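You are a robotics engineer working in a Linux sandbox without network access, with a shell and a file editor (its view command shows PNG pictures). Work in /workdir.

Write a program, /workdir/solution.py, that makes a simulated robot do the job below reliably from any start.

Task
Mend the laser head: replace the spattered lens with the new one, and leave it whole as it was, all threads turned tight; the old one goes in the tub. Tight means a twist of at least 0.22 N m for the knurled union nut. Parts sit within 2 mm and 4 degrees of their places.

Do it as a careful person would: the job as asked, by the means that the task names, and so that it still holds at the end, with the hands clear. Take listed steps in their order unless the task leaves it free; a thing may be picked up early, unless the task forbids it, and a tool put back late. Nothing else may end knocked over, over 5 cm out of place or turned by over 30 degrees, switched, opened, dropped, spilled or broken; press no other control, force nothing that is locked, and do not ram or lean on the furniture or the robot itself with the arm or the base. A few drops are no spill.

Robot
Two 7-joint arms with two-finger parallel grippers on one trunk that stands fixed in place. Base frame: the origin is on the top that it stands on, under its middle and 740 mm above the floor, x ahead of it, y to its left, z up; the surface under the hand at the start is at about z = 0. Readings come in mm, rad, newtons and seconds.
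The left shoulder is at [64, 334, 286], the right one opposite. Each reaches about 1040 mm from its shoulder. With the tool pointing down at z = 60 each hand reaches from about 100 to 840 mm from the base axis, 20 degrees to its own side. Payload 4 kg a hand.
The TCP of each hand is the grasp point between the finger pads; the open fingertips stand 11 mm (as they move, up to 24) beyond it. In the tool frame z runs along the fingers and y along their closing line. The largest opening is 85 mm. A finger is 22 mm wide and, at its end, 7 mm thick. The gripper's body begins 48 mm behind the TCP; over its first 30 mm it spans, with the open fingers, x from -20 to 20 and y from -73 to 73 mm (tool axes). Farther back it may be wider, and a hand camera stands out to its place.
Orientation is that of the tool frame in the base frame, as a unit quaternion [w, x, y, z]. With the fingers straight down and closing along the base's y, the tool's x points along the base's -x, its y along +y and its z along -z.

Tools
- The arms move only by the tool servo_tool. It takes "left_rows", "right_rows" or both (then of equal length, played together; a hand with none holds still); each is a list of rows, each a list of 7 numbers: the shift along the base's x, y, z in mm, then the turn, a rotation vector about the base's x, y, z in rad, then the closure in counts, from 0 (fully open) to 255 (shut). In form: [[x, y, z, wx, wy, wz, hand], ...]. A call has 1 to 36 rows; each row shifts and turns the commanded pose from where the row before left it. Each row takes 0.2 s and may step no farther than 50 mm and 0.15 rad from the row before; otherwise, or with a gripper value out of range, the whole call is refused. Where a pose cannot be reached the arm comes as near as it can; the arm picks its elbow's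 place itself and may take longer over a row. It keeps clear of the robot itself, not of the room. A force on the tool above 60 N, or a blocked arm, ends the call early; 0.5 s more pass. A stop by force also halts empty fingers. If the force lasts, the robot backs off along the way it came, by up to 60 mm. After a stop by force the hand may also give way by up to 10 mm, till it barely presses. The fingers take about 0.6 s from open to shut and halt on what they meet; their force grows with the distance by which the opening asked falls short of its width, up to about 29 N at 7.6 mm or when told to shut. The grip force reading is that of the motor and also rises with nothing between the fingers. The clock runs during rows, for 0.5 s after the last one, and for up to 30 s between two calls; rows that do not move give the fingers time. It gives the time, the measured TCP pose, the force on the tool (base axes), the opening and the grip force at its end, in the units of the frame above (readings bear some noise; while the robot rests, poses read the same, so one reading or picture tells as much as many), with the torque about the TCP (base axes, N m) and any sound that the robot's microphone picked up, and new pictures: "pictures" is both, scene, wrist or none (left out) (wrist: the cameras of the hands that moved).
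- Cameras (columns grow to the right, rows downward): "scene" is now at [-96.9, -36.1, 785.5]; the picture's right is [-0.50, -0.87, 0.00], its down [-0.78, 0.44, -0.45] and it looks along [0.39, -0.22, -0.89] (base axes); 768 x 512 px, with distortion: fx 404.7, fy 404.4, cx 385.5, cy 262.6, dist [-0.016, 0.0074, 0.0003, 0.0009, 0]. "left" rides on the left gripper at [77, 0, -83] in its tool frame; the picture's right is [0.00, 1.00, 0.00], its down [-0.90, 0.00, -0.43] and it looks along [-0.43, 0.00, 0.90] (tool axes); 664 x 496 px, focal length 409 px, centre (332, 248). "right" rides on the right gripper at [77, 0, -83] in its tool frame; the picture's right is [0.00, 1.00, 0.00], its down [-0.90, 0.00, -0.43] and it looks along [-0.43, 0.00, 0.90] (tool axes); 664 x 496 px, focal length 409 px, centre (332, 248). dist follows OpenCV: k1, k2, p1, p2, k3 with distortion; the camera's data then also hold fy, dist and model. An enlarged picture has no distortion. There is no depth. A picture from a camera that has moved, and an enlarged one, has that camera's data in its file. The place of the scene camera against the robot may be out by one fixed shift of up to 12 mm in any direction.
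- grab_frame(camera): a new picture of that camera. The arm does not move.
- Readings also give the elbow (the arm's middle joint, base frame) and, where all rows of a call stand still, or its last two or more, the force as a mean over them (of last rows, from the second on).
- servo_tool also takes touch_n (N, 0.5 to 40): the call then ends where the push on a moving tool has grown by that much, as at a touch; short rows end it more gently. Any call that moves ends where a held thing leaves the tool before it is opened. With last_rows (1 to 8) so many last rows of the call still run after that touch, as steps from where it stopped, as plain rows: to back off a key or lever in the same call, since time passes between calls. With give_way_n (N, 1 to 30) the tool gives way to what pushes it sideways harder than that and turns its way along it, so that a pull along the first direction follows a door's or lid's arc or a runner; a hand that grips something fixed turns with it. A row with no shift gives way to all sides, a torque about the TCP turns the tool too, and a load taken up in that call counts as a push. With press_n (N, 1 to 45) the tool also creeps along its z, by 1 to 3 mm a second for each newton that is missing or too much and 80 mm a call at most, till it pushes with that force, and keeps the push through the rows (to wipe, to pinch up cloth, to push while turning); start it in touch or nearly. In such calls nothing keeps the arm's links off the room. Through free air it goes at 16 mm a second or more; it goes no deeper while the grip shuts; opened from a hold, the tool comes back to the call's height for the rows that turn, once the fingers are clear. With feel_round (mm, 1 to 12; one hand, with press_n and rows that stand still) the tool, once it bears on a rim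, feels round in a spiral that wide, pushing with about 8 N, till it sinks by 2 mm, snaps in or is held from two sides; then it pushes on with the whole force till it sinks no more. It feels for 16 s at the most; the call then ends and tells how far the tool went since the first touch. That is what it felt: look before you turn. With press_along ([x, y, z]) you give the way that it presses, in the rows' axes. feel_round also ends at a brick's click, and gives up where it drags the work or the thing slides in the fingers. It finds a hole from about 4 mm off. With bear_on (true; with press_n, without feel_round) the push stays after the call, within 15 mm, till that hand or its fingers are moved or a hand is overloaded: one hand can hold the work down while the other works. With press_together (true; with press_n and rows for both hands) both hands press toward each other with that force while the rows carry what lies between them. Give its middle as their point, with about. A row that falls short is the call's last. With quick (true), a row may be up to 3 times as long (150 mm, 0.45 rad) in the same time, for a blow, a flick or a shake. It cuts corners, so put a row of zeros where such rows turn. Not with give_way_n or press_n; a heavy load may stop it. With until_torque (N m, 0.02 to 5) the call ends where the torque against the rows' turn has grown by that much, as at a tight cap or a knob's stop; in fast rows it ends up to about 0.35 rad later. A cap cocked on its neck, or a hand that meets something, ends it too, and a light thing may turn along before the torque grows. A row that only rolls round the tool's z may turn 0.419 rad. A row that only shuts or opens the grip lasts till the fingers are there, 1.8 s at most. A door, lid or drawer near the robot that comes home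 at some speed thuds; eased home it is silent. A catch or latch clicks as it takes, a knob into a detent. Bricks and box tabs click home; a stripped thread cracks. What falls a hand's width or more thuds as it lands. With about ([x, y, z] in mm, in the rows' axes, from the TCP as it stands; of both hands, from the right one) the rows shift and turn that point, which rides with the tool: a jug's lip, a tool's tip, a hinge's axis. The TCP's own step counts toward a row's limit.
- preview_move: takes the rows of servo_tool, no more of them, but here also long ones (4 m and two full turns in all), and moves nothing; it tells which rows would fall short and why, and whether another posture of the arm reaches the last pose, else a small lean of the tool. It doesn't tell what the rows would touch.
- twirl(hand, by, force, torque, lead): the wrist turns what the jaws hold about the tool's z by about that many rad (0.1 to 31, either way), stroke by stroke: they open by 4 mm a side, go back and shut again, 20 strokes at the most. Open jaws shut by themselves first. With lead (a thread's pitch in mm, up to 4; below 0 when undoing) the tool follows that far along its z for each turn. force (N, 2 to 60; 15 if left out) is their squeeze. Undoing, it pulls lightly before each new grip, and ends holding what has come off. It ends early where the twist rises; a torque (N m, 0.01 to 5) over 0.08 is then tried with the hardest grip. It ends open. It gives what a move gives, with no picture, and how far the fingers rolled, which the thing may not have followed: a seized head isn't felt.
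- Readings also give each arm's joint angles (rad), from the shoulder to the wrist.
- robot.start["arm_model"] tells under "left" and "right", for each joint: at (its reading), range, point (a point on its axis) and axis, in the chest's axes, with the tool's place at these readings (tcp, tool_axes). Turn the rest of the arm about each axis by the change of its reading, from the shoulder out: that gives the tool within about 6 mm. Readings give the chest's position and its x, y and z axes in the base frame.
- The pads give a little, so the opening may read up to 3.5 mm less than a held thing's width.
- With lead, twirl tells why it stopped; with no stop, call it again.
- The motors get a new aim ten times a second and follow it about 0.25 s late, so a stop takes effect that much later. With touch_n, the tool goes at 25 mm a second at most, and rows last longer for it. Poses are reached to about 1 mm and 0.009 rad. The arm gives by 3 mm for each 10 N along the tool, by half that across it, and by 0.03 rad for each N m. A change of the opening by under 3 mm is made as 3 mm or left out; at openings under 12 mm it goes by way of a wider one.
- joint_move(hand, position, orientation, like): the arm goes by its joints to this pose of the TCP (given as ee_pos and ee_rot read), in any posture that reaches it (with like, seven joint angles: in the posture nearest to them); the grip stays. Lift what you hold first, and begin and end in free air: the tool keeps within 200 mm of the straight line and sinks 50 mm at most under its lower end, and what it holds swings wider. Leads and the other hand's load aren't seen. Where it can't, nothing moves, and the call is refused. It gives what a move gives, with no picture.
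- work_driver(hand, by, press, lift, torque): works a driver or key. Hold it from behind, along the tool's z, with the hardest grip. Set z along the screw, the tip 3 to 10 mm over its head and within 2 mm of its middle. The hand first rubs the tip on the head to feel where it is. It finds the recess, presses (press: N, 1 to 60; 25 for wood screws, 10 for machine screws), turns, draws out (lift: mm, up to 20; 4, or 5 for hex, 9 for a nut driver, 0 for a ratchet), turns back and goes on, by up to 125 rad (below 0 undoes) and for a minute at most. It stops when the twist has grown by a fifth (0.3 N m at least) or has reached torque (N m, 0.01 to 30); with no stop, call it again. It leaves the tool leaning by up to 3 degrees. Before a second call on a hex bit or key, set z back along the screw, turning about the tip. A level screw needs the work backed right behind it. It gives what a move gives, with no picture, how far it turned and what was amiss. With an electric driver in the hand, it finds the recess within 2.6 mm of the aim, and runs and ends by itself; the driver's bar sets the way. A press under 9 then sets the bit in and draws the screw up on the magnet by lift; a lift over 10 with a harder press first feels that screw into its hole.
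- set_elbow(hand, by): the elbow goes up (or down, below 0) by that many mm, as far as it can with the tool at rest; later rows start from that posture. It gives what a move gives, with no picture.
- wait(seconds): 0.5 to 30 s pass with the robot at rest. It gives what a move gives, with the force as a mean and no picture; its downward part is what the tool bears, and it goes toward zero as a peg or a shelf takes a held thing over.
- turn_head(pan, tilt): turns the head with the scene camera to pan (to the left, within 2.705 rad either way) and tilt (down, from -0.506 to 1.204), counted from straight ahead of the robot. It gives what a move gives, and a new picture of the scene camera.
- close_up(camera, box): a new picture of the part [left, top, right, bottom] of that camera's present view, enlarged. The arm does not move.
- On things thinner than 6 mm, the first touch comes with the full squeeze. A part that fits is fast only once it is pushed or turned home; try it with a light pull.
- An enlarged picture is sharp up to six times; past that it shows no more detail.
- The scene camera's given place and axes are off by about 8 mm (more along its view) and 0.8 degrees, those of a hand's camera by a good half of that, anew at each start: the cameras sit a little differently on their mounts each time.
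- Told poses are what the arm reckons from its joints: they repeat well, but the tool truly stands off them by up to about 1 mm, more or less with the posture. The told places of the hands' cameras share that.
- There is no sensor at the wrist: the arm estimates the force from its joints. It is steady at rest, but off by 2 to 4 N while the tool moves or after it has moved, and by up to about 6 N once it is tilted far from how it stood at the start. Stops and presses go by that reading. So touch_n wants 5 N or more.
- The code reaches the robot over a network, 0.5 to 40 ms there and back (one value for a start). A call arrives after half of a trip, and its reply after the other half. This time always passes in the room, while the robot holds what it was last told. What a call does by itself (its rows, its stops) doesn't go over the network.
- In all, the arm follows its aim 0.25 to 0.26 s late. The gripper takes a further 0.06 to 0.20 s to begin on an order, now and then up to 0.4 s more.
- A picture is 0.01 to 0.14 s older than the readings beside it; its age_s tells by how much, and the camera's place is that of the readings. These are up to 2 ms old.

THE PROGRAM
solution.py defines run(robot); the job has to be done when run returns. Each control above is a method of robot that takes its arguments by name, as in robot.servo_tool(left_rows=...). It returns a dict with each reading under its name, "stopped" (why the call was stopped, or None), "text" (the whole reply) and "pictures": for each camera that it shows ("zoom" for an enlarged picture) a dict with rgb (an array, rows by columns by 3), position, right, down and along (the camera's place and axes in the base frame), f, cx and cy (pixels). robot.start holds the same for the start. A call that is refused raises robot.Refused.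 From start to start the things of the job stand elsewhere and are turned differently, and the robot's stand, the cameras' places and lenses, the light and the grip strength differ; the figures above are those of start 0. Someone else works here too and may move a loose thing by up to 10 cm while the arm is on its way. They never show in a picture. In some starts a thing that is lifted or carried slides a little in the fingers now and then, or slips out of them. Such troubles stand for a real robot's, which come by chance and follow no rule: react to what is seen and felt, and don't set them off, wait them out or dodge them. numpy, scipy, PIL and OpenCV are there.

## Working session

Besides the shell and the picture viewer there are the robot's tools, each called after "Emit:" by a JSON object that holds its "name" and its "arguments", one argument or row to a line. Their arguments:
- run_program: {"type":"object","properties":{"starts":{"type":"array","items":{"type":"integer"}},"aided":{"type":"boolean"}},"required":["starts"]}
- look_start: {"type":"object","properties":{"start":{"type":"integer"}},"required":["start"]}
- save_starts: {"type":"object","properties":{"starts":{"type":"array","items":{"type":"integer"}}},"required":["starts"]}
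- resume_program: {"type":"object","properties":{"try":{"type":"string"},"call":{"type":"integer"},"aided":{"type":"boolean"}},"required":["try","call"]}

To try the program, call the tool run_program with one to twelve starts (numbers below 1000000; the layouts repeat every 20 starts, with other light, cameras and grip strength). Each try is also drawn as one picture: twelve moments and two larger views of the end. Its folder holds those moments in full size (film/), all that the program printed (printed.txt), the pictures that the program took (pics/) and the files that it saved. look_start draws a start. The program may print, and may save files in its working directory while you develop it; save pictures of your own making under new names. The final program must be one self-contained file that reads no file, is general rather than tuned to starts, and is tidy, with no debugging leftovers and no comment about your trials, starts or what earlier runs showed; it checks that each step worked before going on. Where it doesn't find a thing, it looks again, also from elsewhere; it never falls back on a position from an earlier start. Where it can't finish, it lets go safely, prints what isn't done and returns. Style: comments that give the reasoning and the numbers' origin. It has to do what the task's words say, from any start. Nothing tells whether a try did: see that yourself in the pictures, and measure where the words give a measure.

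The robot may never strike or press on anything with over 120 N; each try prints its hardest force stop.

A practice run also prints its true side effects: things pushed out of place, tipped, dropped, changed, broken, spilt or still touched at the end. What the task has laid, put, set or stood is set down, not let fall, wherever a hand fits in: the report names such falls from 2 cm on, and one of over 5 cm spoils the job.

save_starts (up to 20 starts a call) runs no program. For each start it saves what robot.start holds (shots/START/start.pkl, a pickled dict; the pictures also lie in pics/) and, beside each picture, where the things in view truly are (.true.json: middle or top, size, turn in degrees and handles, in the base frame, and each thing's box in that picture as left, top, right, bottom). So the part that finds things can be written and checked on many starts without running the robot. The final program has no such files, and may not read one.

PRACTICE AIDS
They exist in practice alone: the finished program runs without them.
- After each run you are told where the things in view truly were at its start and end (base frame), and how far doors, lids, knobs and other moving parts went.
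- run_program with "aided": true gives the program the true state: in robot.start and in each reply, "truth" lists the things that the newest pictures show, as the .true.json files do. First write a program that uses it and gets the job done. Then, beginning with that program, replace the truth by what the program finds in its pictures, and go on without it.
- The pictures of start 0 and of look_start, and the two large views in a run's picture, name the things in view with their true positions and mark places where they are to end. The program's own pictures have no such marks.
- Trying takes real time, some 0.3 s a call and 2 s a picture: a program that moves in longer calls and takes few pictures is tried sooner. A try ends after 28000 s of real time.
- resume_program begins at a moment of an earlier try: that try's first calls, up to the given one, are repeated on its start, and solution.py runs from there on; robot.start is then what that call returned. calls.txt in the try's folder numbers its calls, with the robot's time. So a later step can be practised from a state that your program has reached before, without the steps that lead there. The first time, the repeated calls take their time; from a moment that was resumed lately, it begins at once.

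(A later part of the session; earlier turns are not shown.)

```bash
cd /workdir && cat src/e_room.py src/f_job.py
```

```text
# ---------------------------------------------------------------- the bench

CELL = 2.0
CORNER = np.array([-100.0, -650.0])    # the map covers all that the arms reach in front of the robot
GRID = np.stack(np.meshgrid(CORNER[0] + CELL * np.arange(450), CORNER[1] + CELL * np.arange(650), indexing="ij"), -1)

# Half length, half width and height of the head's plate, body, side plates and hose fittings.
HEAD_BOXES = [(50, 65, 11), (32, 32, 90), (20, 46, 46), (47, 18, 40)]
TUB_HALF, TUB_RIM, TUB_FLOOR = np.array([52.5, 47.5]), 32.0, 4.0


def cells(points):
    index = np.rint((np.asarray(points)[..., :2] - CORNER) / CELL).astype(int)
    return tuple(np.moveaxis(np.clip(index, 0, np.array(GRID.shape[:2]) - 1), -1, 0))


def disc(radius):
    return cv2.getStructuringElement(cv2.MORPH_ELLIPSE, (2 * round(radius / CELL) + 1,) * 2)


def distance_to(mask):
    return CELL * cv2.distanceTransform((~mask).astype(np.uint8), cv2.DIST_L2, 5)


def in_box(points, middle, heading, half):
    local = (points - middle[:2]) @ turn(heading * UP)[:2, :2]
    return (abs(local) <= half).all(axis=-1)


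def from_above(view, stuff, z):
    """The picture's colour map laid out on the bench's grid, at this height."""
    pixels = view.project(np.dstack([GRID, np.full(GRID.shape[:2], z)]))
    return (view.sample(view.like(stuff), pixels) > 0.5) & view.shows(pixels)


def find_tub(view, near=None):
    """The tub's middle and heading, from its red rim; None unless the picture shows the whole of it."""
    red = cv2.morphologyEx(from_above(view, "red", TUB_RIM).astype(np.uint8), cv2.MORPH_CLOSE, disc(4))
    found = []
    for outline in cv2.findContours(red, cv2.RETR_EXTERNAL, cv2.CHAIN_APPROX_SIMPLE)[0]:
        middle, size, degrees = cv2.minAreaRect((CORNER + CELL * outline[:, 0, ::-1]).astype(np.float32))
        # The near wall's outside shows too, and adds up to 20 mm on the camera's side.
        if 85 < min(size) and max(size) < 128 and cv2.contourArea(outline) * CELL ** 2 > 0.5 * size[0] * size[1]:
            found.append((np.array(middle), np.radians(degrees) + (np.pi / 2 if size[1] > size[0] else 0)))
    near = view.eye if near is None else near
    return min(found, key=lambda tub: norm(tub[0] - near[:2]), default=None)


class Bench:
    """What stands where: bare top, head, tub, leaflet and loose parts, as heights on a grid."""

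    def __init__(self, views, head):
        self.head = head
        self.bare = np.any([from_above(view, "bench", 0.0) for view in views], axis=0)
        self.bare = cv2.morphologyEx(self.bare.astype(np.uint8), cv2.MORPH_CLOSE, disc(3)) > 0    # scratches
        self.tub = None
        self.fixed = np.maximum(self.leaflet(), self.head_heights())

    def head_heights(self):
        near = np.linalg.norm(GRID - self.head[:2], axis=-1) < 85
        heading = min(np.radians(np.arange(0, 180, 2)),
                      key=lambda h: self.bare[near][in_box(GRID[near], self.head, h, HEAD_BOXES[0][:2])].sum())
        return np.max([box[2] * in_box(GRID, self.head, heading, box[:2]) for box in HEAD_BOXES], axis=0)

    def leaflet(self):
        """The leaflet leans back from its foot, 265 mm up in 150; its foot is the longest straight end of the green."""
        large = cv2.morphologyEx((~self.bare).astype(np.uint8), cv2.MORPH_OPEN, disc(70)) > 0
        offset = GRID - self.head[:2]
        border = offset[large & (distance_to(self.bare) <= CELL) & (np.linalg.norm(offset, axis=-1) < 450)]
        lines = []
        for heading in np.radians(np.arange(-50, 51)):
            back = np.array([np.cos(heading), np.sin(heading)])
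            votes, depths = np.histogram(border @ back, np.arange(60, 360, 2))
            votes = np.convolve(votes, [1, 1, 1], "same")
            lines.append((votes.max(), depths[votes.argmax()], heading))
        votes, depth, heading = max(lines)
        dbg("leaflet", votes, depth, np.degrees(heading))  #D
        if votes * CELL < 100:
            return 270.0 * large
        behind = offset @ [np.cos(heading), np.sin(heading)] - depth
        return np.clip(10 + behind * 265 / 150, 0, 270) * ~self.bare

    def heights(self, parts):
        top = self.fixed.astype(np.float32)
        if self.tub:
            walls = in_box(GRID, *self.tub, TUB_HALF) & ~in_box(GRID, *self.tub, TUB_HALF - 5)
            top = np.maximum(top, TUB_RIM * walls + TUB_FLOOR * (in_box(GRID, *self.tub, TUB_HALF) & ~walls))
        angles = np.arange(90) * np.pi / 45
        top[np.linalg.norm(GRID - self.head[:2], axis=-1) < 23] = 102    # the head's neck
        for part in parts:
            shape = part.shape
            r, z = (np.linspace(a, b, 24).ravel() for a, b in ((shape.r0, shape.r1), (shape.z0, shape.z1)))
            points = np.stack([np.outer(r, np.cos(angles)), np.outer(r, np.sin(angles)), np.outer(z, 1 + 0 * angles)], -1)
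            points = part.pose.foot + points.reshape(-1, 3) @ part.pose.axes.T
            np.maximum.at(top, cells(points), points[:, 2])
        return top.astype(np.float32)


class Room:
    """Tells how far a hand keeps from all that stands on the bench."""

    def __init__(self, heights):
        self.heights = heights
        self.layers = []
        for margin in (2, 4, 6, 10, 14, 20):
            grown = cv2.dilate(heights, disc(margin))
            self.layers.append((margin, grown + np.where(grown > 12, margin, 1.0)))

    def clearance(self, points):
        index = cells(points)
        return max([margin for margin, top in self.layers if (points[:, 2] >= top[index]).all()], default=0)


# ---------------------------------------------------------------- the job

SURE = 0.5       # a part that is there gets 0.7 or more from Part.judge, and other things under 0.3
HIGH = 300.0     # the fingers clear the leaflet and all else with the TCP at this height
PITCH = 1.5      # of the union nut's thread
NUT_FREE = 102.0    # height of the nut's underside when it rests on the neck, off the thread


class Job:
    def __init__(self, robot):
        self.robot = robot
        # The left arm does the work where it can: the tub stands under the right one's shoulder.
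        self.arms = [Arm(robot, "left"), Arm(robot, "right")]
        self.old = Part("spattered lens", LENS_OUTLINE, LENS_SEAT, "blue", (8, 18), 35.4, 5.5)
        self.new = Part("new lens", LENS_OUTLINE, LENS_SEAT, "blue", (8, 18), 35.4, 5.5)
        self.nozzle = Part("nozzle", NOZZLE_OUTLINE, NOZZLE_SEAT, "copper", (66, 10), 22.0, 26.0)
        self.nut = Part("union nut", NUT_OUTLINE, NUT_SEAT, "dark", (17.5, 26.7), 53.5, 24.0)
        self.parts = [self.old, self.new, self.nozzle, self.nut]
        self.stack = [self.old, self.nozzle, self.nut]    # what is on the head, from below
        self.bench = None

    # ------------------------------------------------------------ getting to know the bench

    def rest(self, arm):
        """Up, and out to its own side, where it is clear of the other arm and of the scene camera's view."""
        place = np.array([280.0, arm.sign * 660.0, 430.0])
        arm.go(at(arm.aim[0], max(arm.aim[0][2], HIGH)))
        arm.go(place, arm.wound(place, 0.0))

    def use(self, arm):
        if arm is not self.arm:
            self.rest(self.arm)
            self.arm = arm
        if arm.head is None:
            self.calibrate(self.bench.head)

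    def scene_views(self):
        """The scene camera's view as it stands, then straight ahead and to either side."""
        for pan in (None, 0.0, -0.7, 0.7):
            reply = self.robot.grab_frame(camera="scene") if pan is None else self.robot.turn_head(pan=pan, tilt=1.1)
            picture = reply["pictures"]["scene"]
            yield View(picture, np.array(picture["position"]), camera_axes(picture), bench_colour(picture))

    def head_shape(self):
        outlines = [raised(part.outline, part.seat) for part in self.stack]
        return Shape(*outlines[1:]) if self.nut in self.stack else Shape(NECK_OUTLINE, *outlines)

    def heads_in(self, view):
        """Where a copper cone stands over a dark nut with bench all round, unlike those drawn on the leaflet."""
        shape, found = self.head_shape(), []
        ring = 100 * np.array([[np.cos(a), np.sin(a), 0] for a in np.arange(24) * np.pi / 12])
        for pixel in spots(view, "copper", 10, 175):
            foot = at(view.on_level(pixel, 175), 0)
            green = view.sample(view.like("bench"), view.project(foot + ring)).mean()
            found.append((green * coverage(view, shape, Pose(foot, UP)), foot))
        return [foot for score, foot in sorted(found, key=lambda f: -f[0]) if score > 0.2 and 90 < foot[0] < 600]

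    def find_head(self):
        arm = self.arm
        for each in self.arms:
            self.rest(each)
        for scene in self.scene_views():
            for foot in self.heads_in(scene)[:2]:
                above = at(foot, HIGH)
                if not arm.reaches(above, FINGERS_DOWN):
                    continue
                arm.go(above, arm.wound(above, -WINDING))
                for head in self.heads_in(arm.look())[:1]:
                    try:
                        views = self.calibrate(head)
                    except Setback as why:
                        print(f"Looking on, as {why}.")
                        continue
                    self.bench = Bench(views, arm.head)
                    for part in self.stack:
                        part.pose = Pose(at(arm.head, part.seat), UP)
                    self.bench.tub = next(filter(None, (find_tub(view, arm.head) for view in views)), None)
                    self.spot_in(views, self.new)
                    return
                self.rest(arm)
        raise Trouble("the laser head was not found")

    def calibrate(self, head):
        """Look at the head from all round, and find the mount of the camera that makes these views agree.

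        Gives the wide views, which also show the bench.
        """
        arm, shape = self.arm, self.head_shape()
        windings = np.linspace(-WINDING, WINDING, 4)
        arm.go(at(head, HIGH), arm.wound(head, -WINDING))
        shots = []
        for height, winding in [(HIGH, w) for w in windings] + [(220.0, w) for w in windings[::-1]]:
            arm.go(at(head, height))
            arm.roll(wrap(heading_of(arm.wound(head, winding)) - heading_of(arm.aim[1])))
            view = arm.look() if height == HIGH else arm.look_at(at(head, shape.height - 45), 60)
            shots.append((view, arm.place, arm.axes))

        def apply(x):
            """x: the mount's shift and turn, the head's place, and the arm's own small error in each view."""
            camera = arm.camera[0] + x[:3], arm.camera[1] @ turn(x[3:6])
            for k, (view, place, axes) in enumerate(shots):
                view.eye, view.axes = place + axes @ camera[0] + at(x[8 + 2 * k:], 0), axes @ camera[1]
            return camera, Pose(at(head[:2] + x[6:8], 0), UP)

        def errors(x, edges, spread):
            pose = apply(x)[1]
            off = np.concatenate([misfit(view, pose, e) for (view, _, _), e in zip(shots, edges)]) / spread
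            return np.r_[0.45 * np.sign(off) * np.sqrt(np.log1p(off ** 2)), x / expected]

        # The task gives about 4 mm and 8 mrad for the mount, and up to 1 mm for the arm.
        expected = np.r_[[4.0] * 3, [0.008] * 3, 30, 30, [0.3] * (2 * len(shots))]
        x = np.zeros(len(expected))
        for reach in (14, 10, 6, 4, 2.5, 1.5, 1, 0.8):
            pose = apply(x)[1]
            edges = [find_edges(view, shape, pose, reach) for view, _, _ in shots]
            x = least_squares(errors, x, x_scale=expected, args=(edges, reach / 5), max_nfev=5).x
        camera, pose = apply(x)
        agree = np.mean([(abs(misfit(view, pose, e)) < 0.5).sum() / max(e.tried, 1)
                         for (view, _, _), e in zip(shots, edges)])
        dbg("calib", arm.side, x[:3], x[3:6] * 1000, pose.foot, x[8:], agree)  #D
        if agree < 0.4:
            raise Setback("the views of the head do not agree")
        arm.camera, arm.head = camera, pose.foot
        return [view for view, _, _ in shots[:4]]

    def screens(self, part):
        """What may hide a part from the camera: the head's neck and the other parts."""
        others = [(p.shape, p.pose) for p in self.parts if p is not part and p.pose and p is not self.arm.load]
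        return others + [(Shape(NECK_OUTLINE), Pose(self.bench.head, UP))]

    def spot_in(self, views, part, sure=SURE):
        """Take the part's pose from the view that shows it best. Tells whether any does."""
        def allowed(place):
            taken = any(p is not part and p.pose and norm((p.pose.point(p.patch[0]) - place)[:2]) < 15
                        and p.colour == part.colour for p in self.parts)
            return not taken and self.bench.fixed[cells(place)] < 60 and norm(place[:2]) < 800

        found = [f for view in views for f in part.sightings(view, allowed, self.screens(part))[:1] if f[1] > sure]
        dbg("spot", part.name, [(f[0].foot.round(), round(f[1], 2)) for f in found])  #D
        if found:
            part.pose = max(found, key=lambda f: f[1])[0]
        return bool(found)

    def search(self, part):
        """Look all round from above where the part was, then from above the head, then with the scene camera."""
        arm = self.arm
        places = ([part.pose.foot] if part.pose else []) + [self.bench.head + [x, y, 0] for x, y in (
            (0, 0), (-60, 150), (-60, -150), (120, 200), (120, -200))]
        part.pose = None
        for k, place in enumerate(places):
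            above = at(place, HIGH)
            if arm.reaches(above, FINGERS_DOWN) and arm.can_follow([(above, arm.wound(above, 0.0))]):
                arm.go(at(arm.aim[0], max(arm.aim[0][2], HIGH)))
                for winding in (0.8, -0.8, -WINDING, WINDING):
                    arm.go(above, arm.wound(above, winding))
                    if self.spot_in([arm.look()], part):
                        return
            if k == 1:
                self.rest(arm)
                if any(self.spot_in([scene], part) for scene in self.scene_views()):
                    return
        raise Trouble(f"the {part.name} was not found")

    # ------------------------------------------------------------ getting about

    def room(self, without=None):
        return Room(self.bench.heights([p for p in self.parts if p.pose and p not in (without, self.arm.load)]))

    def outline(self, gap=None):
        """Points on the working hand and its load, in the tool's axes."""
        arm = self.arm
        points = hand_points(arm.gap if gap is None else gap)
        if arm.load:
            rims = arm.load.shape.lines(100 * UP, 8.0)[0]
            points = np.vstack([points, arm.grip.foot + rims @ arm.grip.axes.T])
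        return points

    def route(self, place, axes, room):
        """Up, across and down: as low as keeps 20 mm from everything. None if the arm cannot go that way."""
< truncated lines 294-306 >
        return None

    def travel(self, place, axes, stops=None):
        stops = stops or self.route(place, axes, self.room())
        if not stops:
            raise Setback(f"the {self.arm.side} arm finds no way there")
        self.arm.follow(self.arm.path(stops, 30.0 if self.arm.load else 45.0))

    def best_of(self, choices, room, gap, back):
        """Of these (cost, place, axes), the one that the arm reaches with most room, and the way to back of it."""
        arm, points, ranked = self.arm, hand_points(gap), []
        for cost, place, axes in choices:
            winding = abs(arm.winding(place, axes))
            if arm.reaches(place, axes) and winding <= WINDING:
                clear = min(room.clearance(place - b * axes[:, 2] + points @ axes.T) for b in (0, back / 2, back))
                if clear:
                    ranked.append((cost + winding + 40 / clear, place, axes))
        for cost, place, axes in sorted(ranked, key=lambda r: r[0])[:10]:
            before = place - back * axes[:, 2]
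            if arm.can_follow([(at(before, HIGH), axes), (before, axes), (place, axes)]):
                stops = self.route(before, axes, self.room())
                if stops:
                    dbg("best", arm.side, cost, place, arm.winding(place, axes), axes[:, 2], len(ranked))  #D
                    return place, axes, stops
        return None

    # ------------------------------------------------------------ picking up

    def grasp(self, part, pose, axes):
        """The TCP's place for gripping the part with the tool turned so."""
        lean = norm(np.cross(axes[:, 2], pose.axis))
        # The pads meet it 5 mm behind their tips; leant, their corners reach lower, so they go on higher.
        return pose.point(part.tip + 5 + 6 * lean) - (fingertip(part.width) - 5) * axes[:, 2]

    def grasps(self, part):
        """Fingers along its axis and closing across it; or else leant, which costs a second grip later."""
        for heading in np.arange(24) * np.pi / 12:
            for lean in (0.0, -0.2, 0.2, -0.4, 0.4, -0.6, 0.6):
                axes = tool_axes(heading, -part.pose.axis) @ turn([0, lean, 0])
                if axes[2, 2] < -0.55:
                    yield (8 + 10 * abs(lean) if lean else 0), self.grasp(part, part.pose, axes), axes

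    def see(self, part):
        """A close look where the part should be, and a wide one if it is not there. Tells whether it is found."""
        arm = self.arm
        view = arm.look_at(part.pose.point(part.shape.height / 2), max(part.shape.radius + 20, part.shape.height * 0.7))
        pose, sure = part.judge(view, part.pose, 6.0, self.screens(part))
        if sure > 0.7:
            part.pose = pose
        dbg_truth("see", part, pose, sure)  #D
        if sure > 0.7 or self.spot_in([view], part, max(sure, SURE)):
            return True
        if sure > SURE:
            part.pose = pose
        return sure > SURE or self.spot_in([arm.look()], part)

    def approach(self, part, gap):
        """Bring a hand to just behind a grip on the part, and give that grip's axes."""
        back = part.shape.height - part.tip + 14
        for arm in sorted(self.arms, key=lambda a: a is not self.arm):
            choices = list(self.grasps(part))
            if any(arm.reaches(place, axes) and (cost == 0 or arm is not self.arm) for cost, place, axes in choices):
                self.use(arm)
                arm.open_to(gap)
                best = self.best_of(choices, self.room(part), gap, back)
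                if best:
                    self.travel(*best)
                    return best[1]
        raise Setback(f"no hand gets at the {part.name}")

    def pick(self, part):
        gap = part.width + (22 if part is self.nozzle else 12)
        for _ in range(5):
            if part.pose is None:
                self.search(part)
            axes, expected = self.approach(part, gap), part.pose
            if not self.see(part):
                self.search(part)
            elif norm(part.pose.foot - expected.foot) < 6 and angle_between(part.pose.axis, expected.axis) < 0.1:
                break
        else:
            raise Setback(f"the {part.name} is not where it was seen")
        arm = self.arm
        if part.pose.tilt > 0.05 or expected.tilt > 0.05:
            axes = turn(swing(expected.axis, part.pose.axis)) @ axes
        place = self.grasp(part, part.pose, axes)
        arm.go(place - np.dot(place - arm.aim[0], axes[:, 2]) * axes[:, 2], axes)
        if arm.go(place, step=5.0, touch_n=7) and norm(arm.place - place) > 3:
            raise Setback(f"the fingers met something on their way to the {part.name}")
        self.take(part)
        if part in self.stack:
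            self.stack.remove(part)
        arm.go(arm.aim[0] + 20 * UP, step=6.0)

    def take(self, part):
        arm = self.arm
        arm.open_to(0)
        if abs(arm.gap - part.width) > 3.5:
            raise Setback(f"the fingers did not close on the {part.name}")
        arm.load, arm.grip = part, part.pose.seen_from(arm.place, arm.axes)

    def check_grip(self):
        """Measure how the load sits in the fingers, for it may slide there at any time."""
        arm, part = self.arm, self.arm.load
        guess = arm.grip.carried_by(arm.place, arm.axes)
        view = arm.look_at(guess.point(part.shape.height / 2), max(part.shape.radius + 14, part.shape.height * 0.75))
        pose, sure = part.judge(view, guess, 6.0, self.screens(part))
        dbg_truth("grip", part, pose, sure)  #D
        if sure > 0.35:
            arm.grip = pose.seen_from(arm.place, arm.axes)
        dbg("   in hand", arm.grip.foot, np.degrees(arm.grip.axis[:2]))  #D
        return sure > 0.35

    # ------------------------------------------------------------ putting down

    def holding_at(self, foot, heading):
        """The tool's place and axes that stand its load upright with its underside here."""
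        grip = self.arm.grip
        axes = tool_axes(heading)
        axes = turn(swing(axes @ grip.axis, UP)) @ axes
        return foot - axes @ grip.foot, axes

    def lower(self, foot, heading, looks):
        """Stand the load here, looking at it at these heights on the way. Tells how high it met something."""
        arm = self.arm
        for height in looks:
            if arm.go(*self.holding_at(foot + height * UP, heading), step=5.0, touch_n=7):
                break
            self.check_grip()
        else:
            arm.go(*self.holding_at(foot + height * UP, heading))
            arm.go(self.holding_at(foot - 4 * UP, heading)[0], step=2.0, touch_n=6)
        return arm.grip.carried_by(arm.place, arm.axes).foot[2] - foot[2]

    def release(self):
        arm, part = self.arm, self.arm.load
        part.pose, arm.load = arm.grip.carried_by(arm.place, arm.axes), None
        arm.open_to(part.width + 12)
        arm.advance(-(part.shape.height - part.tip + 14), step=15.0)

    def set_down(self, spots_wanted):
        """Stand the load on the best of these (cost, place) that the hand can reach."""
        arm, part = self.arm, self.arm.load
        self.check_grip()
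        choices = [(cost, *self.holding_at(foot, heading)) for cost, foot in spots_wanted
                   for heading in np.arange(12) * np.pi / 6]
        best = self.best_of(choices, self.room(), part.width + 12, 45.0)
        if not best:
            raise Setback(f"there is no way to set the {part.name} down")
        place, axes, stops = best
        foot = place + axes @ arm.grip.foot
        self.travel(place, axes, stops)
        short = self.lower(foot, heading_of(axes), [12.0])
        dbg("set down", part.name, foot, short)  #D
        if short > 8:
            arm.advance(-30)
            raise Setback(f"the {part.name} met something on its way down")
        self.release()
        if not self.see(part):
            raise Setback(f"the {part.name} is not where it was set down")

    def free_spots(self):
        """Bare places near the head, with room round them for the hand and for a neighbour that gets moved."""
        bare, free = distance_to(~self.bench.bare), distance_to(self.room().heights > 0)
        from_head = np.linalg.norm(GRID - self.bench.head[:2], axis=-1)
        from_shoulder = np.linalg.norm(GRID - self.arms[0].shoulder[:2], axis=-1)
        cost = 0.03 * from_head - 0.15 * np.minimum(free, 90) - 0.1 * np.minimum(bare, 60)
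        cost[(bare < 32) | (free < 40) | (GRID[..., 0] < 120) | (from_shoulder < 260) | (from_shoulder > 680)] = np.inf
        found = []
        while len(found) < 5 and np.isfinite(cost.min()):
            best = np.unravel_index(cost.argmin(), cost.shape)
            found.append((cost[best], at(GRID[best], 0)))
            cost[np.linalg.norm(GRID - GRID[best], axis=-1) < 50] = np.inf
        return found

    def park(self):
        self.set_down(self.free_spots())

    def put_in_tub(self):
        arm = self.arm
        for _ in range(4):
            expected = self.bench.tub[0] if self.bench.tub else self.bench.head
            above = at(expected, 170.0 if self.bench.tub else HIGH)
            self.travel(above, arm.wound(above, 0.0))
            self.bench.tub = find_tub(arm.look(), expected)
            dbg("tub", self.bench.tub)  #D
            if self.bench.tub and norm(self.bench.tub[0] - expected[:2]) < 25:
                return self.set_down([(0.0, at(self.bench.tub[0], TUB_FLOOR))])
        raise Setback("the tub was not found")

    def look_at_head(self):
        """Check that the head bears what it should, and find its axis afresh with the arm as it stands now."""
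        arm, shape = self.arm, self.head_shape()
        view = arm.look_at(at(arm.head, (shape.height + 99) / 2), 35 + (shape.height - 99) / 3)
        pose, agree = fit(view, shape, Pose(arm.head, UP), STANDING, 2.5)
        dbg("head", pose.foot, agree)  #D
        if agree > SURE:
            arm.head = pose.foot
        return agree > SURE

    def put_on_head(self):
        arm, part = self.arm, self.arm.load
        self.check_grip()
        if angle_between(arm.grip.axis, -UP) > 0.12:
            self.park()
            raise Setback(f"the {part.name} sat crooked in the fingers")
        foot = at(arm.head, NUT_FREE if part is self.nut else part.seat)
        # It starts clear over what is on the head, with a last look just before it has to fit in.
        looks = [100.0, 72.0] if part is self.nut else [25.0, 10.0]
        heading = heading_of(arm.wound(foot, WINDING - 0.1 if part is self.nut else 0.0))
        self.travel(*self.holding_at(foot + looks[0] * UP, heading))
        for _ in range(3):
            short = self.lower(foot, heading, looks)
            dbg("on head", part.name, short, arm.force)  #D
            if short < 2:
                break
            arm.go(arm.aim[0] + 8 * UP)
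            looks = [short + 8]
        self.release()
        self.stack.append(part)
        if not self.see(part) or norm(part.pose.foot[:2] - arm.head[:2]) > 2 or part.pose.tilt > 0.06:
            raise Setback(f"the {part.name} does not sit right")
        self.look_at_head()

    def move(self, part, put):
        """Pick a part up and put it where it belongs, taking up from where things stand after each setback."""
        for _ in range(7):
            try:
                if self.arm.load is None:
                    self.pick(part)
                return put()
            except Setback as why:
                print(f"Once more, as {why}.")
                dbg("SETBACK", why)  #D
                if self.arm.load is None:
                    self.arm.open_to(max(self.arm.gap, part.width + 12))
                    self.arm.go(self.arm.aim[0] + 50 * UP)
        raise Trouble(f"the {part.name} could not be moved")

    # ------------------------------------------------------------ the union nut

    def feel_tip(self, winding):
        """The nozzle's tip stands in the way of the palm: touch it, to grip the nut as deep as that allows."""
        arm = self.arm
        arm.open_to(66)
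        self.travel(at(arm.head, 170), arm.wound(arm.head, winding))
        arm.go(at(arm.head, 152), step=5.0, touch_n=7)
        arm.go(at(arm.head, 140), step=1.5, touch_n=6)
        dbg("tip", arm.place, arm.force)  #D
        return arm.place[2] + 1.0

    def regrip(self, winding, height):
        arm = self.arm
        arm.open_to(66)
        arm.go(at(arm.head, height + 1))
        arm.roll(winding - arm.winding(*arm.aim))
        arm.go(at(arm.head, height))
        arm.open_to(0)
        dbg("regrip", arm.place, arm.gap, arm.force)  #D
        if abs(arm.gap - self.nut.width) > 4.5:
            raise Setback("the fingers did not close on the union nut")

    def nut_is_free(self):
        """Pull 4 mm: on its thread the nut holds the hand back with some 10 N, and off it, it comes along."""
        arm = self.arm
        start, force = arm.place[2], arm.force[2]
        arm.advance(-4.0, step=2.0)
        dbg("pull", arm.place[2] - start, force, arm.force)  #D
        if arm.place[2] - start > 2.8 and arm.force[2] > -4:
            return True
        arm.advance(4.0)
        return False

    def unscrew(self):
        arm, stroke = self.arm, 2 * WINDING
        lowest = self.feel_tip(-WINDING)
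        for count in range(12):
            self.regrip(-WINDING, lowest)
            arm.roll(stroke, rise=PITCH * stroke / (2 * np.pi))
            if count >= 4 and self.nut_is_free():    # it takes about four turns
                self.nut.pose = Pose(at(arm.head, NUT_FREE + 4), UP)
                self.take(self.nut)
                self.stack.remove(self.nut)
                self.check_grip()
                arm.go(arm.aim[0] + 25 * UP, step=5.0)
                self.check_grip()
                arm.go(arm.aim[0] + 85 * UP, step=10.0)
                return
        raise Trouble("the union nut does not come off")

    def screw_tight(self):
        arm, stroke = self.arm, 2 * WINDING
        lowest = self.feel_tip(WINDING)
        for count in range(10):
            self.regrip(WINDING, lowest + 1.2)
            stopped = arm.roll(-stroke, rise=-PITCH * stroke / (2 * np.pi), until_torque=0.3)
            dbg("stroke", count, stopped, arm.winding(*arm.aim), arm.torque, arm.force)  #D
            if stopped:
                break
        self.regrip(0.0, lowest)
        for _ in range(8):
            arm.roll(-0.02)
            dbg("tight", arm.torque, heading_of(arm.axes))  #D
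        arm.open_to(66)
        arm.go(at(arm.head, 230))
        self.look_at_head()


def run(robot):
    robot = dbg_robot(robot)  #D
    job = Job(robot)
    dbg_job(job)  #D
    job.find_head()
    job.unscrew()
    job.move(job.nut, job.park)
    job.move(job.nozzle, job.park)
    job.move(job.old, job.put_in_tub)
    job.move(job.new, job.put_on_head)
    job.move(job.nozzle, job.put_on_head)
    job.move(job.nut, job.put_on_head)
    job.screw_tight()
    job.rest(job.arm)
    dbg("DONE")  #D
```

```bash
cd /workdir && cat dev/build.sh dev/dbg.py dev/x1.py dev/vt.py dev/sh.py; grep _show runs/013_start0/out.txt
```

```text
#!/bin/bash
cd /workdir
if [ "$1" = final ]; then cat src/[a-z]_*.py | grep -v '#D$' > solution.py; else cat src/[a-z]_*.py dev/dbg.py > solution.py; fi
python3 -c "import ast;ast.parse(open('/workdir/solution.py').read())"
import pickle, time, traceback, builtins, sys
np.set_printoptions(suppress=True, precision=2, linewidth=250)
_out = open('out.txt', 'w'); _S = dict(t=0, truth=[], n=0, calls=0, job=None, T={})
def dbg(*a):
    builtins.print('%6.1f #%d' % (_S['t'], _S['calls']), *[round(float(x), 2) if isinstance(x, (float, np.floating)) else x for x in a], file=_out, flush=True)
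_N = {'nozzle': 'welding nozzle', 'union nut': 'knurled union nut'}
def dbg_truth(tag, part, pose, sure):
    t = [t for t in _S['truth'] if t['name'] == _N.get(part.name, part.name)]
    c = pose.point(part.shape.height / 2)
    dbg(tag.upper(), part.name, 'c', c, 'tilt', np.degrees(pose.tilt), 'sure', sure, *(['ERR', (c - t[0]['centre']).round(1), 'true tilt', t[0]['tilt']] if t else []))
def dbg_view(arm, view, picture):
    j = _S['job']; f = sys._getframe(2).f_code.co_name
    pic = dict(picture); pic['rgb'] = cv2.imencode('.jpg', picture['rgb'], [cv2.IMWRITE_JPEG_QUALITY, 97, cv2.IMWRITE_JPEG_SAMPLING_FACTOR, cv2.IMWRITE_JPEG_SAMPLING_FACTOR_444])[1]
    e = dict(pic=pic, tag=f, eye=view.eye, axes=view.axes, green=arm.green, place=arm.place, R=arm.axes, gap=arm.gap, truth=_S['truth'], side=arm.side, load=arm.load and arm.load.name, grip=arm.grip and tuple(arm.grip), poses={p.name: p.pose and tuple(p.pose) for p in j.parts}, head=arm.head, t=_S['t'])
    with open('log.pkl', 'ab') as o: pickle.dump(e, o)
    dbg('pic', _S['n'], f); _S['n'] += 1
    return view
def dbg_job(job): _S['job'] = job
class _Proxy:
    def __init__(s, robot): s._r = robot; s.start = robot.start; s.Refused = robot.Refused
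    def __getattr__(s, name):
        f = getattr(s._r, name)
        def call(**kw):
            r = f(**kw); _S['calls'] += 1
            _S['t'] = r.get('time_s', _S['t'])
            if r.get('truth') is not None:
                _S['truth'] = r['truth']
                for t in r['truth']:
                    c = np.array(t.get('centre', t.get('top'))); o = _S['T'].get(t['name']); j = _S['job']
                    held = j and j.arm.load and _N.get(j.arm.load.name, j.arm.load.name) == t['name']
                    if o is not None and not held and o[1] is False and norm(c - o[0]) > 7: dbg('MOVED', t['name'], o[0], c, t.get('tilt'), 'hand', j.arm.place)
                    _S['T'][t['name']] = (c, bool(held))
            if r['stopped']: dbg('   stopped:', r['stopped'][:140])
            if name == 'preview_move' and 'every row' not in r['text']: dbg('   preview:', r['text'][:140])
            if name == 'servo_tool':
                for l in r['text'].split('\n'):
                    if any(w in l for w in ('sound', 'thud', 'click', 'crack', 'heard')): dbg('   ', l[:150])
            return r
        return call
def dbg_robot(robot): return _Proxy(robot)
_run = run
def run(robot):
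    try: _run(robot)
    except Exception:
        dbg('CRASH', traceback.format_exc()); raise
def _show(job):
    L,R=job.arms; part=L.load
    L.go(at(L.aim[0],300)); P=np.array([300.,-20,330])
    L.go(P,tool_axes(-np.pi/2,unit([0,-1,-0.05])),step=20)
    foot=L.place+L.axes@L.grip.foot
    for k,(off,al) in enumerate((([0,-50,-45],[0,1,-0.02]),([0,-70,20],[0,1,-0.02]))):
        R.go(foot+off,tool_axes(np.pi/2,unit(al))); R.look_at(foot,part.shape.radius+12)
    R.go(np.array([300.,-300,430]),tool_axes(np.pi/2)); job.rest(R)
    L.go(P,L.wound(P,0),step=20)
def _run(robot):
    robot = dbg_robot(robot); job = Job(robot); dbg_job(job)
    job.find_head()
    job.pick(job.new); _show(job); job.park()
    job.unscrew(); _show(job); job.park()
    job.pick(job.nozzle); _show(job); job.park()
    job.pick(job.old); _show(job); job.park()
import pickle,sys,numpy as np,cv2
exec(open('/workdir/src/a_head.py').read()); exec(open('/workdir/src/b_vision.py').read())
np.set_printoptions(suppress=True,precision=2,linewidth=200)
def benchcol(rgb):
    a=rgb[::4,::4].reshape(-1,3).astype(np.float32); m=(a[:,1]>a[:,0]*1.15)&(a[:,1]>a[:,2]*1.04)
    return np.median(a[m],0)
def draw(view,items,k=1):
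    im=cv2.resize(np.clip(view.rgb,0,255).astype(np.uint8),None,fx=k,fy=k,interpolation=cv2.INTER_CUBIC)
    for shape,pose in items:
        pts,t=shape.lines(pose.axes.T@(view.eye-pose.foot),1.0); w=pose.foot+pts@pose.axes.T; px=view.project(w)
        far,_=meet(view,shape,pose,px); ok=far>np.linalg.norm(w-view.eye,axis=1)-1.5
        for u in px[ok]: cv2.circle(im,tuple(np.round((u+.5)*k-.5).astype(int)),0,(255,255,0),-1)
        e=find_edges(view,shape,pose,1.0)
        for u in e.targets: cv2.circle(im,tuple(np.round((u+.5)*k-.5).astype(int)),1,(255,0,255),-1)
    return im
def sheet(ims,c=3,out='/tmp/a.png',W=1600):
    from PIL import Image
    h,w=ims[0].shape[:2]; ims=[cv2.resize(i,(w,h)) if i.shape[:2]!=(h,w) else i for i in ims]
    while len(ims)%c: ims.append(0*ims[0])
    S=Image.fromarray(np.vstack([np.hstack(ims[i:i+c]) for i in range(0,len(ims),c)]))
    if S.width>W: S=S.resize((W,int(S.height*W/S.width)),Image.LANCZOS)
    S.save(out)
def dbg(*a): 
    if VERB: print(*[np.round(x,2) if isinstance(x,(float,np.floating,np.ndarray)) else x for x in a])
VERB=False
def dbg_view(a,v,p): return v
exec(open('/workdir/src/c_find.py').read()); exec(open('/workdir/src/d_arm.py').read())
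def dbg_truth(*a): pass
exec(open('/workdir/src/e_room.py').read()); exec(open('/workdir/src/f_job.py').read())
def load(run):
    L=[]
    with open(f'/workdir/runs/{run}/log.pkl','rb') as f:
        while True:
            try: L.append(pickle.load(f))
            except EOFError: return L
def viewof(e):
    pic=dict(e['pic']); pic['rgb']=cv2.imdecode(pic['rgb'],1)
    return View(pic,e['eye'],e['axes'],e['green'],[e['place']+h@e['R'].T for h in finger_hulls(e['gap'])])
class _R: pass
def parts():
    import types
    j=Job.__new__(Job); A=globals()['Arm']; globals()['Arm']=lambda *a:None
    Job.__init__(j,None); globals()['Arm']=A
    return {p.name:p for p in j.parts}
exec(open('/workdir/dev/vt.py').read())
ims=[]; P=parts()
for a in sys.argv[1:]:
    if '_' in a: L=load(a); continue
    e=L[int(a.rstrip('p'))]; v=viewof(e)
    im=draw(v,[(P[n].shape,Pose(*p)) for n,p in e['poses'].items() if p and n!=e['load']] if a.endswith('p') else [])
    cv2.putText(im,'%s %s'%(a,e['tag']),(5,20),0,0.6,(255,255,0),2); ims.append(im)
sheet(ims,c=2 if len(ims) in(2,4) else 3 if len(ims)>1 else 1)
  70.9 #45 pic 10 _show
  71.9 #47 pic 11 _show
 198.4 #115 pic 17 _show
 199.4 #117 pic 18 _show
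 245.3 #145 pic 23 _show
 246.3 #147 pic 24 _show
 289.0 #175 pic 29 _show
 290.0 #177 pic 30 _show
```

```bash
cd /workdir && python3 dev/sh.py 013_start0 10 11 17 18 && cp /tmp/a.png /tmp/b.png && python3 dev/sh.py 013_start0 23 24 29 30; sed -n 175,197p src/f_job.py
```

```text
            rims = arm.load.shape.lines(100 * UP, 8.0)[0]
            points = np.vstack([points, arm.grip.foot + rims @ arm.grip.axes.T])
        return points

    def route(self, place, axes, room):
        """Up, across and down: as low as keeps 20 mm from everything. None if the arm cannot go that way."""
        arm, points = self.arm, self.outline()
        start, start_axes = arm.aim
        for height, detour in [(z, False) for z in (0, 80, 110, 140, 170, 200, 240, HIGH)] + [(HIGH, True)]:
            stops = [(at(start, max(start[2], height)), start_axes), (at(place, max(place[2], height)), axes)]
            if detour:
                stops.insert(1, (at(self.bench.head, HIGH), arm.wound(self.bench.head, 0.0)))
            crossing = arm.path(stops, 15.0)[len(arm.path(stops[:1], 15.0)) - 1:]
            if height == HIGH or all(room.clearance(p + points @ a.T) >= 20 for p, a in crossing):
                if not arm.can_follow(stops + [(place, axes)]):
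                    if height < HIGH and not arm.can_follow([(at(place, HIGH), axes), (place, axes)]):
                        return None
                    continue
                return stops + [(place, axes)]
        return None

    def travel(self, place, axes, stops=None):
        stops = stops or self.route(place, axes, self.room())
```

View /tmp/b.png

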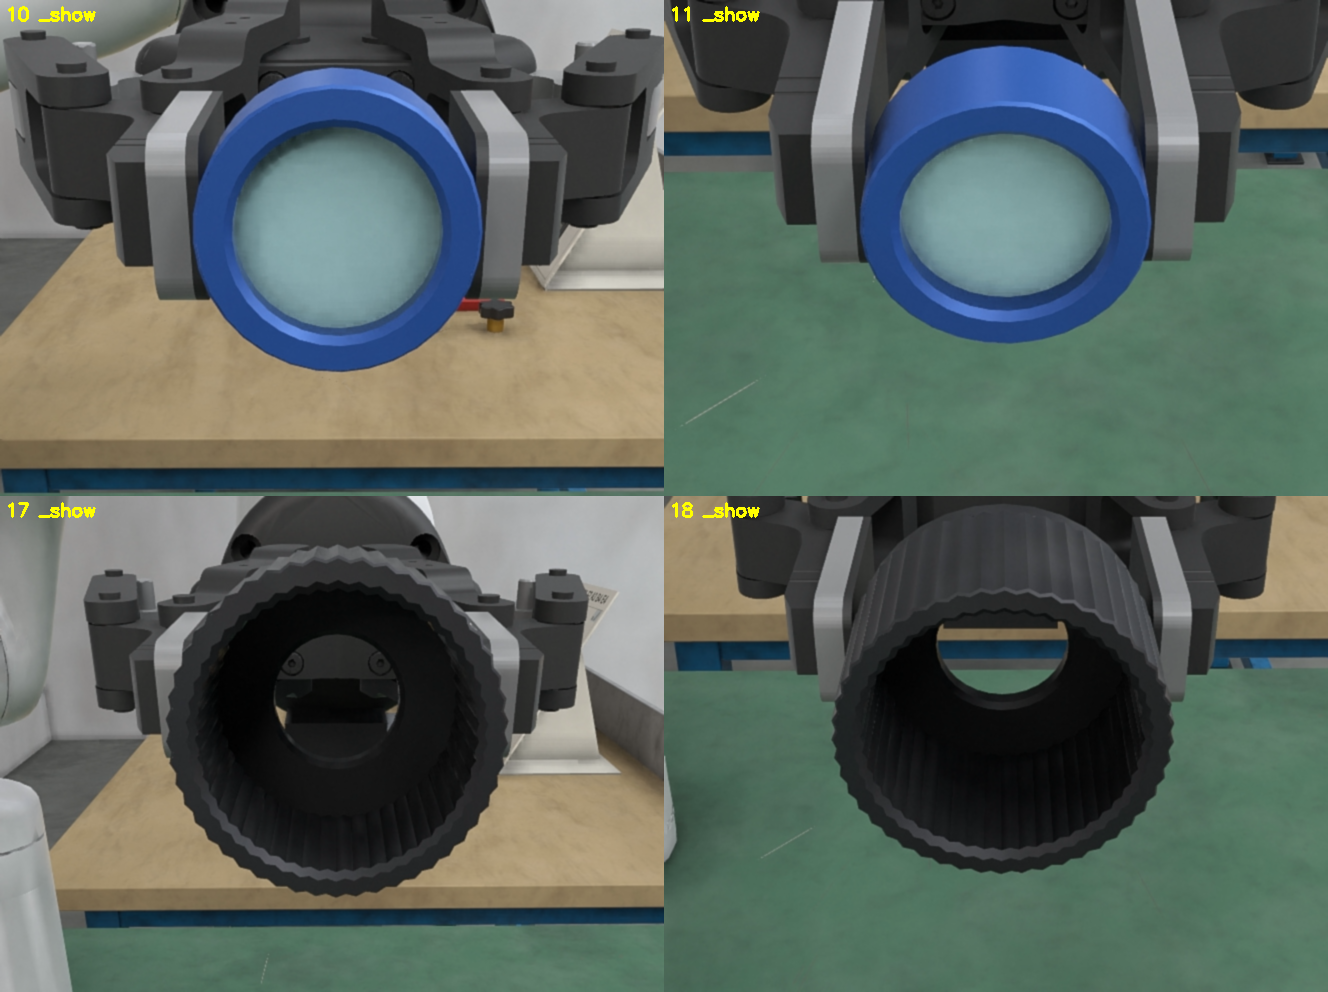

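View /tmp/a.png

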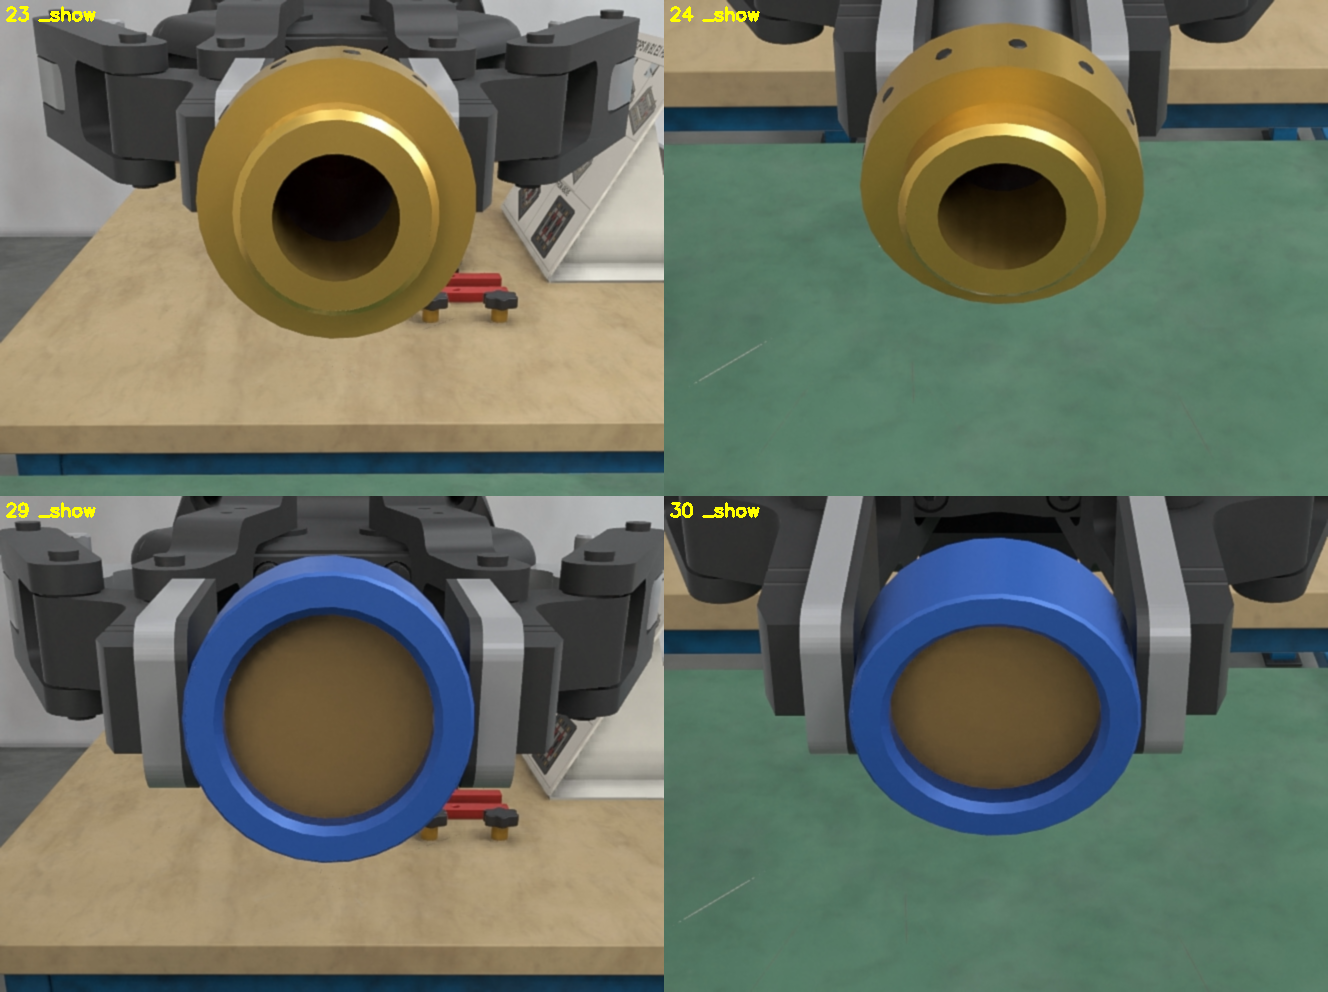

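```bash
cd /workdir && grep " pic " runs/013_start0/out.txt | head -40 | tr '\n' ';'; python3 dev/sh.py 013_start0 8 9 12 14; cat /tmp/t3.py | head -60
```

```text
  18.9 #7 pic 0 find_head;  21.2 #11 pic 1 calibrate;  23.6 #14 pic 2 calibrate;  26.3 #17 pic 3 calibrate;  29.1 #20 pic 4 calibrate;  32.2 #23 pic 5 calibrate;  34.6 #26 pic 6 calibrate;  37.1 #29 pic 7 calibrate;  39.9 #32 pic 8 calibrate;  51.1 #37 pic 9 see;  70.9 #45 pic 10 _show;  71.9 #47 pic 11 _show;  83.6 #52 pic 12 check_grip;  89.4 #57 pic 13 check_grip;  94.2 #62 pic 14 see; 179.4 #108 pic 15 check_grip; 181.2 #110 pic 16 check_grip; 198.4 #115 pic 17 _show; 199.4 #117 pic 18 _show; 211.8 #122 pic 19 check_grip; 217.3 #127 pic 20 check_grip; 222.3 #132 pic 21 see; 226.5 #137 pic 22 see; 245.3 #145 pic 23 _show; 246.3 #147 pic 24 _show; 258.4 #152 pic 25 check_grip; 263.5 #157 pic 26 check_grip; 269.0 #162 pic 27 see; 272.1 #167 pic 28 see; 289.0 #175 pic 29 _show; 290.0 #177 pic 30 _show; 302.1 #182 pic 31 check_grip; 307.7 #187 pic 32 check_grip; 312.9 #192 pic 33 see;exec(open('/workdir/dev/vt.py').read())
L=pickle.load(open('/workdir/runs/008_start0/log.pkl','rb')); M=pickle.load(open('/workdir/runs/009_start0/log.pkl','rb'))
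bc=benchcol(L[0]['pic']['rgb'])
MA=np.array([[0,1,0],[-.903,0,-.43],[-.43,0,.903]]).T
def cam(e,x):
    c=e['pic']; A=np.array([c['right'],c['down'],c['along']]).T; Rt=A@MA.T
    return e['p']+Rt@(np.array([77,0,-83])+x[:3]),A@turn(x[3:]/1000)
P0=dict(lg=7.5,lri=13.2,lch=14,lrc=14.2,lro=17.92,lrb=17.92,lzb=2, bore=1.8,tip=4,c1=10.5,z1=61,c2=10.5,z2=56,bar=11,fz=18,fr=17.92,fb=6, nh=12,nhz=34,nc=13,nt=26.3,nb=26.7,nzb=0,wr=12,nz=32,nk=102,nki=18.5)
names=list(P0)
def outl(P):
    g=lambda k:P[k]
    return dict(lens=[(0,g('lg'),'glass'),(g('lri'),g('lg'),'blue'),(g('lri'),g('lch'),'blue'),(g('lrc'),15,'blue'),(g('lro'),15,'blue'),(g('lrb'),g('lzb'),'blue'),(0,g('lzb'),'')],
     noz=[(0,78,'hollow'),(g('bore'),78,'hollow'),(g('bore'),84,'copper'),(g('tip'),84,'copper'),(g('c1'),g('z1'),'copper'),(g('c2'),g('z2'),'steel'),(g('bar'),g('z2')-0.5,'steel'),(g('bar'),g('fz'),'brass'),(g('fr'),g('fz'),'brass'),(g('fr'),g('fb'),'brass'),(12.5,g('fb'),'brass'),(12.5,0,'brass'),(0,0,'')],
     nut=[(g('nh'),g('nz'),'hollow'),(g('nh'),g('nhz'),'dark'),(g('nc'),35,'dark'),(g('nt'),35,'dark'),(g('nb'),g('nzb'),'dark'),(22,g('nzb'),'hollow'),(22,g('nz'),'hollow'),(g('nh'),g('nz'),'')],
     neck=[(0,97,'window'),(g('wr'),97,'window'),(g('wr'),99,'steel'),(g('nki'),99,'steel'),(g('nki'),g('nk')-1,'steel'),(g('nki')+1.2,g('nk'),'steel'),(22,g('nk'),'steel'),(22,90,'steel'),(0,90,'')])
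def shp(kind,P):
    o=outl(P)
    return dict(whole=lambda:Shape(raised(o['nut'],96),raised(o['noz'],108)),noz_on=lambda:Shape(raised(o['noz'],108),raised(o['lens'],99),o['neck']),lens_on=lambda:Shape(raised(o['lens'],99),o['neck']),seat=lambda:Shape(o['neck']),
      nut=lambda:Shape(o['nut'],[(0,0.01,'hollow'),(22,0.01,'')]),noz=lambda:Shape(o['noz']),lens=lambda:Shape(o['lens']))[kind]()
def tc(e,n): return [t for t in e['truth'] if t['name']==n][0]['centre'][:2]
H=[275,-100]
items=[(L[i],'whole',0) for i in range(6)]+[(L[i],'noz_on',0) for i in (15,16,17)]+[(L[i],'lens_on',0) for i in (25,26)]+[(L[i],'seat',0) for i in (33,34)]+[(M[i],'lens_on',0) for i in (8,9)]+[(M[13],'noz_on',0)]
items+=[(L[13],'nut',1),(L[14],'nut',1),(M[14],'nut',4),(L[23],'noz',2),(L[24],'noz',2),(M[1],'lens',3),(M[2],'lens',3)]
XY=np.array([H,tc(L[13],'knurled union nut'),tc(L[23],'welding nozzle'),tc(M[1],'new lens'),tc(M[14],'knurled union nut')],float); print(XY)
views=[View(e['pic'],*cam(e,np.zeros(6)),bc) for e,_,_ in items]
n=len(items); p0=np.array([P0[k] for k in names],float)
x=np.zeros(6+10+2*n+len(names)); x[:16]=[-3.57,-1.44,-3.8,1.3,8.05,3.79,-0.63,0.07,-1.71,0.72,-0.11,1.08,-1.24,0.01,-0.69,4.74]
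def unpack(x): return x[:6],XY+x[6:16].reshape(5,2),x[16:16+2*n].reshape(n,2),dict(zip(names,p0+x[16+2*n:]))
for it,reach in enumerate([4,3,2,2,1.5,1.5,1,1,.8,.8,.8,.8]):
    c,xy,dv,P=unpack(x); E=[]
    for i,((e,k,j),v) in enumerate(zip(items,views)):
        v.eye,v.axes=cam(e,c); S=shp(k,P); ed=find_edges(v,S,Pose(at(xy[j]+dv[i],0),UP),reach)
        r=np.hypot(*ed.points[:,:2].T); z=ed.points[:,2]; a=np.arctan2(ed.points[:,1],ed.points[:,0])
        d=np.c_[S.r1-S.r0,S.z1-S.z0]; q=np.stack([r[:,None]-S.r0,z[:,None]-S.z0],-1); f=np.clip((q*d).sum(-1)/(d*d).sum(-1),0,1); dist=np.linalg.norm(q-f[...,None]*d,axis=-1); s=dist.argmin(1)
        E.append((ed,a,s,f[np.arange(len(s)),s]))
    def res(x):
        c,xy,dv,P=unpack(x); o=[]; Ss={}
        for i,((e,k,j),v,(ed,a,s,f)) in enumerate(zip(items,views,E)):
            v.eye,v.axes=cam(e,c); S=Ss.get(k) or Ss.setdefault(k,shp(k,P))
            r=S.r0[s]+f*(S.r1-S.r0)[s]; z=S.z0[s]+f*(S.z1-S.z0)[s]
            m=misfit(v,Pose(at(xy[j]+dv[i],0),UP),ed._replace(points=np.c_[r*np.cos(a),r*np.sin(a),z]))/(reach/5)
            o.append(np.sign(m)*np.sqrt(np.log1p(m*m))*0.45)
        return np.concatenate(o+[c[:3]/4,c[3:]/8,x[6:16]/20,dv.ravel()/0.3,x[16+2*n:]/np.array([0.02 if k in('lro','lrb','fr') or it<2 else 1.5 for k in names])])
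    x=least_squares(res,x,max_nfev=7).x
    c,xy,dv,P=unpack(x); print(reach,c,(xy-XY).ravel())
print({k:round(float(v),2) for k,v in P.items()}); print(dv.T)
ims=[]
for i in (5,8,10,12,14,17,20,22,7):
    e,k,j=items[i]; views[i].eye,views[i].axes=cam(e,c); ims.append(draw(views[i],[(shp(k,P),Pose(at(xy[j]+dv[i],0),UP))]))
sheet(ims,W=2000)
```

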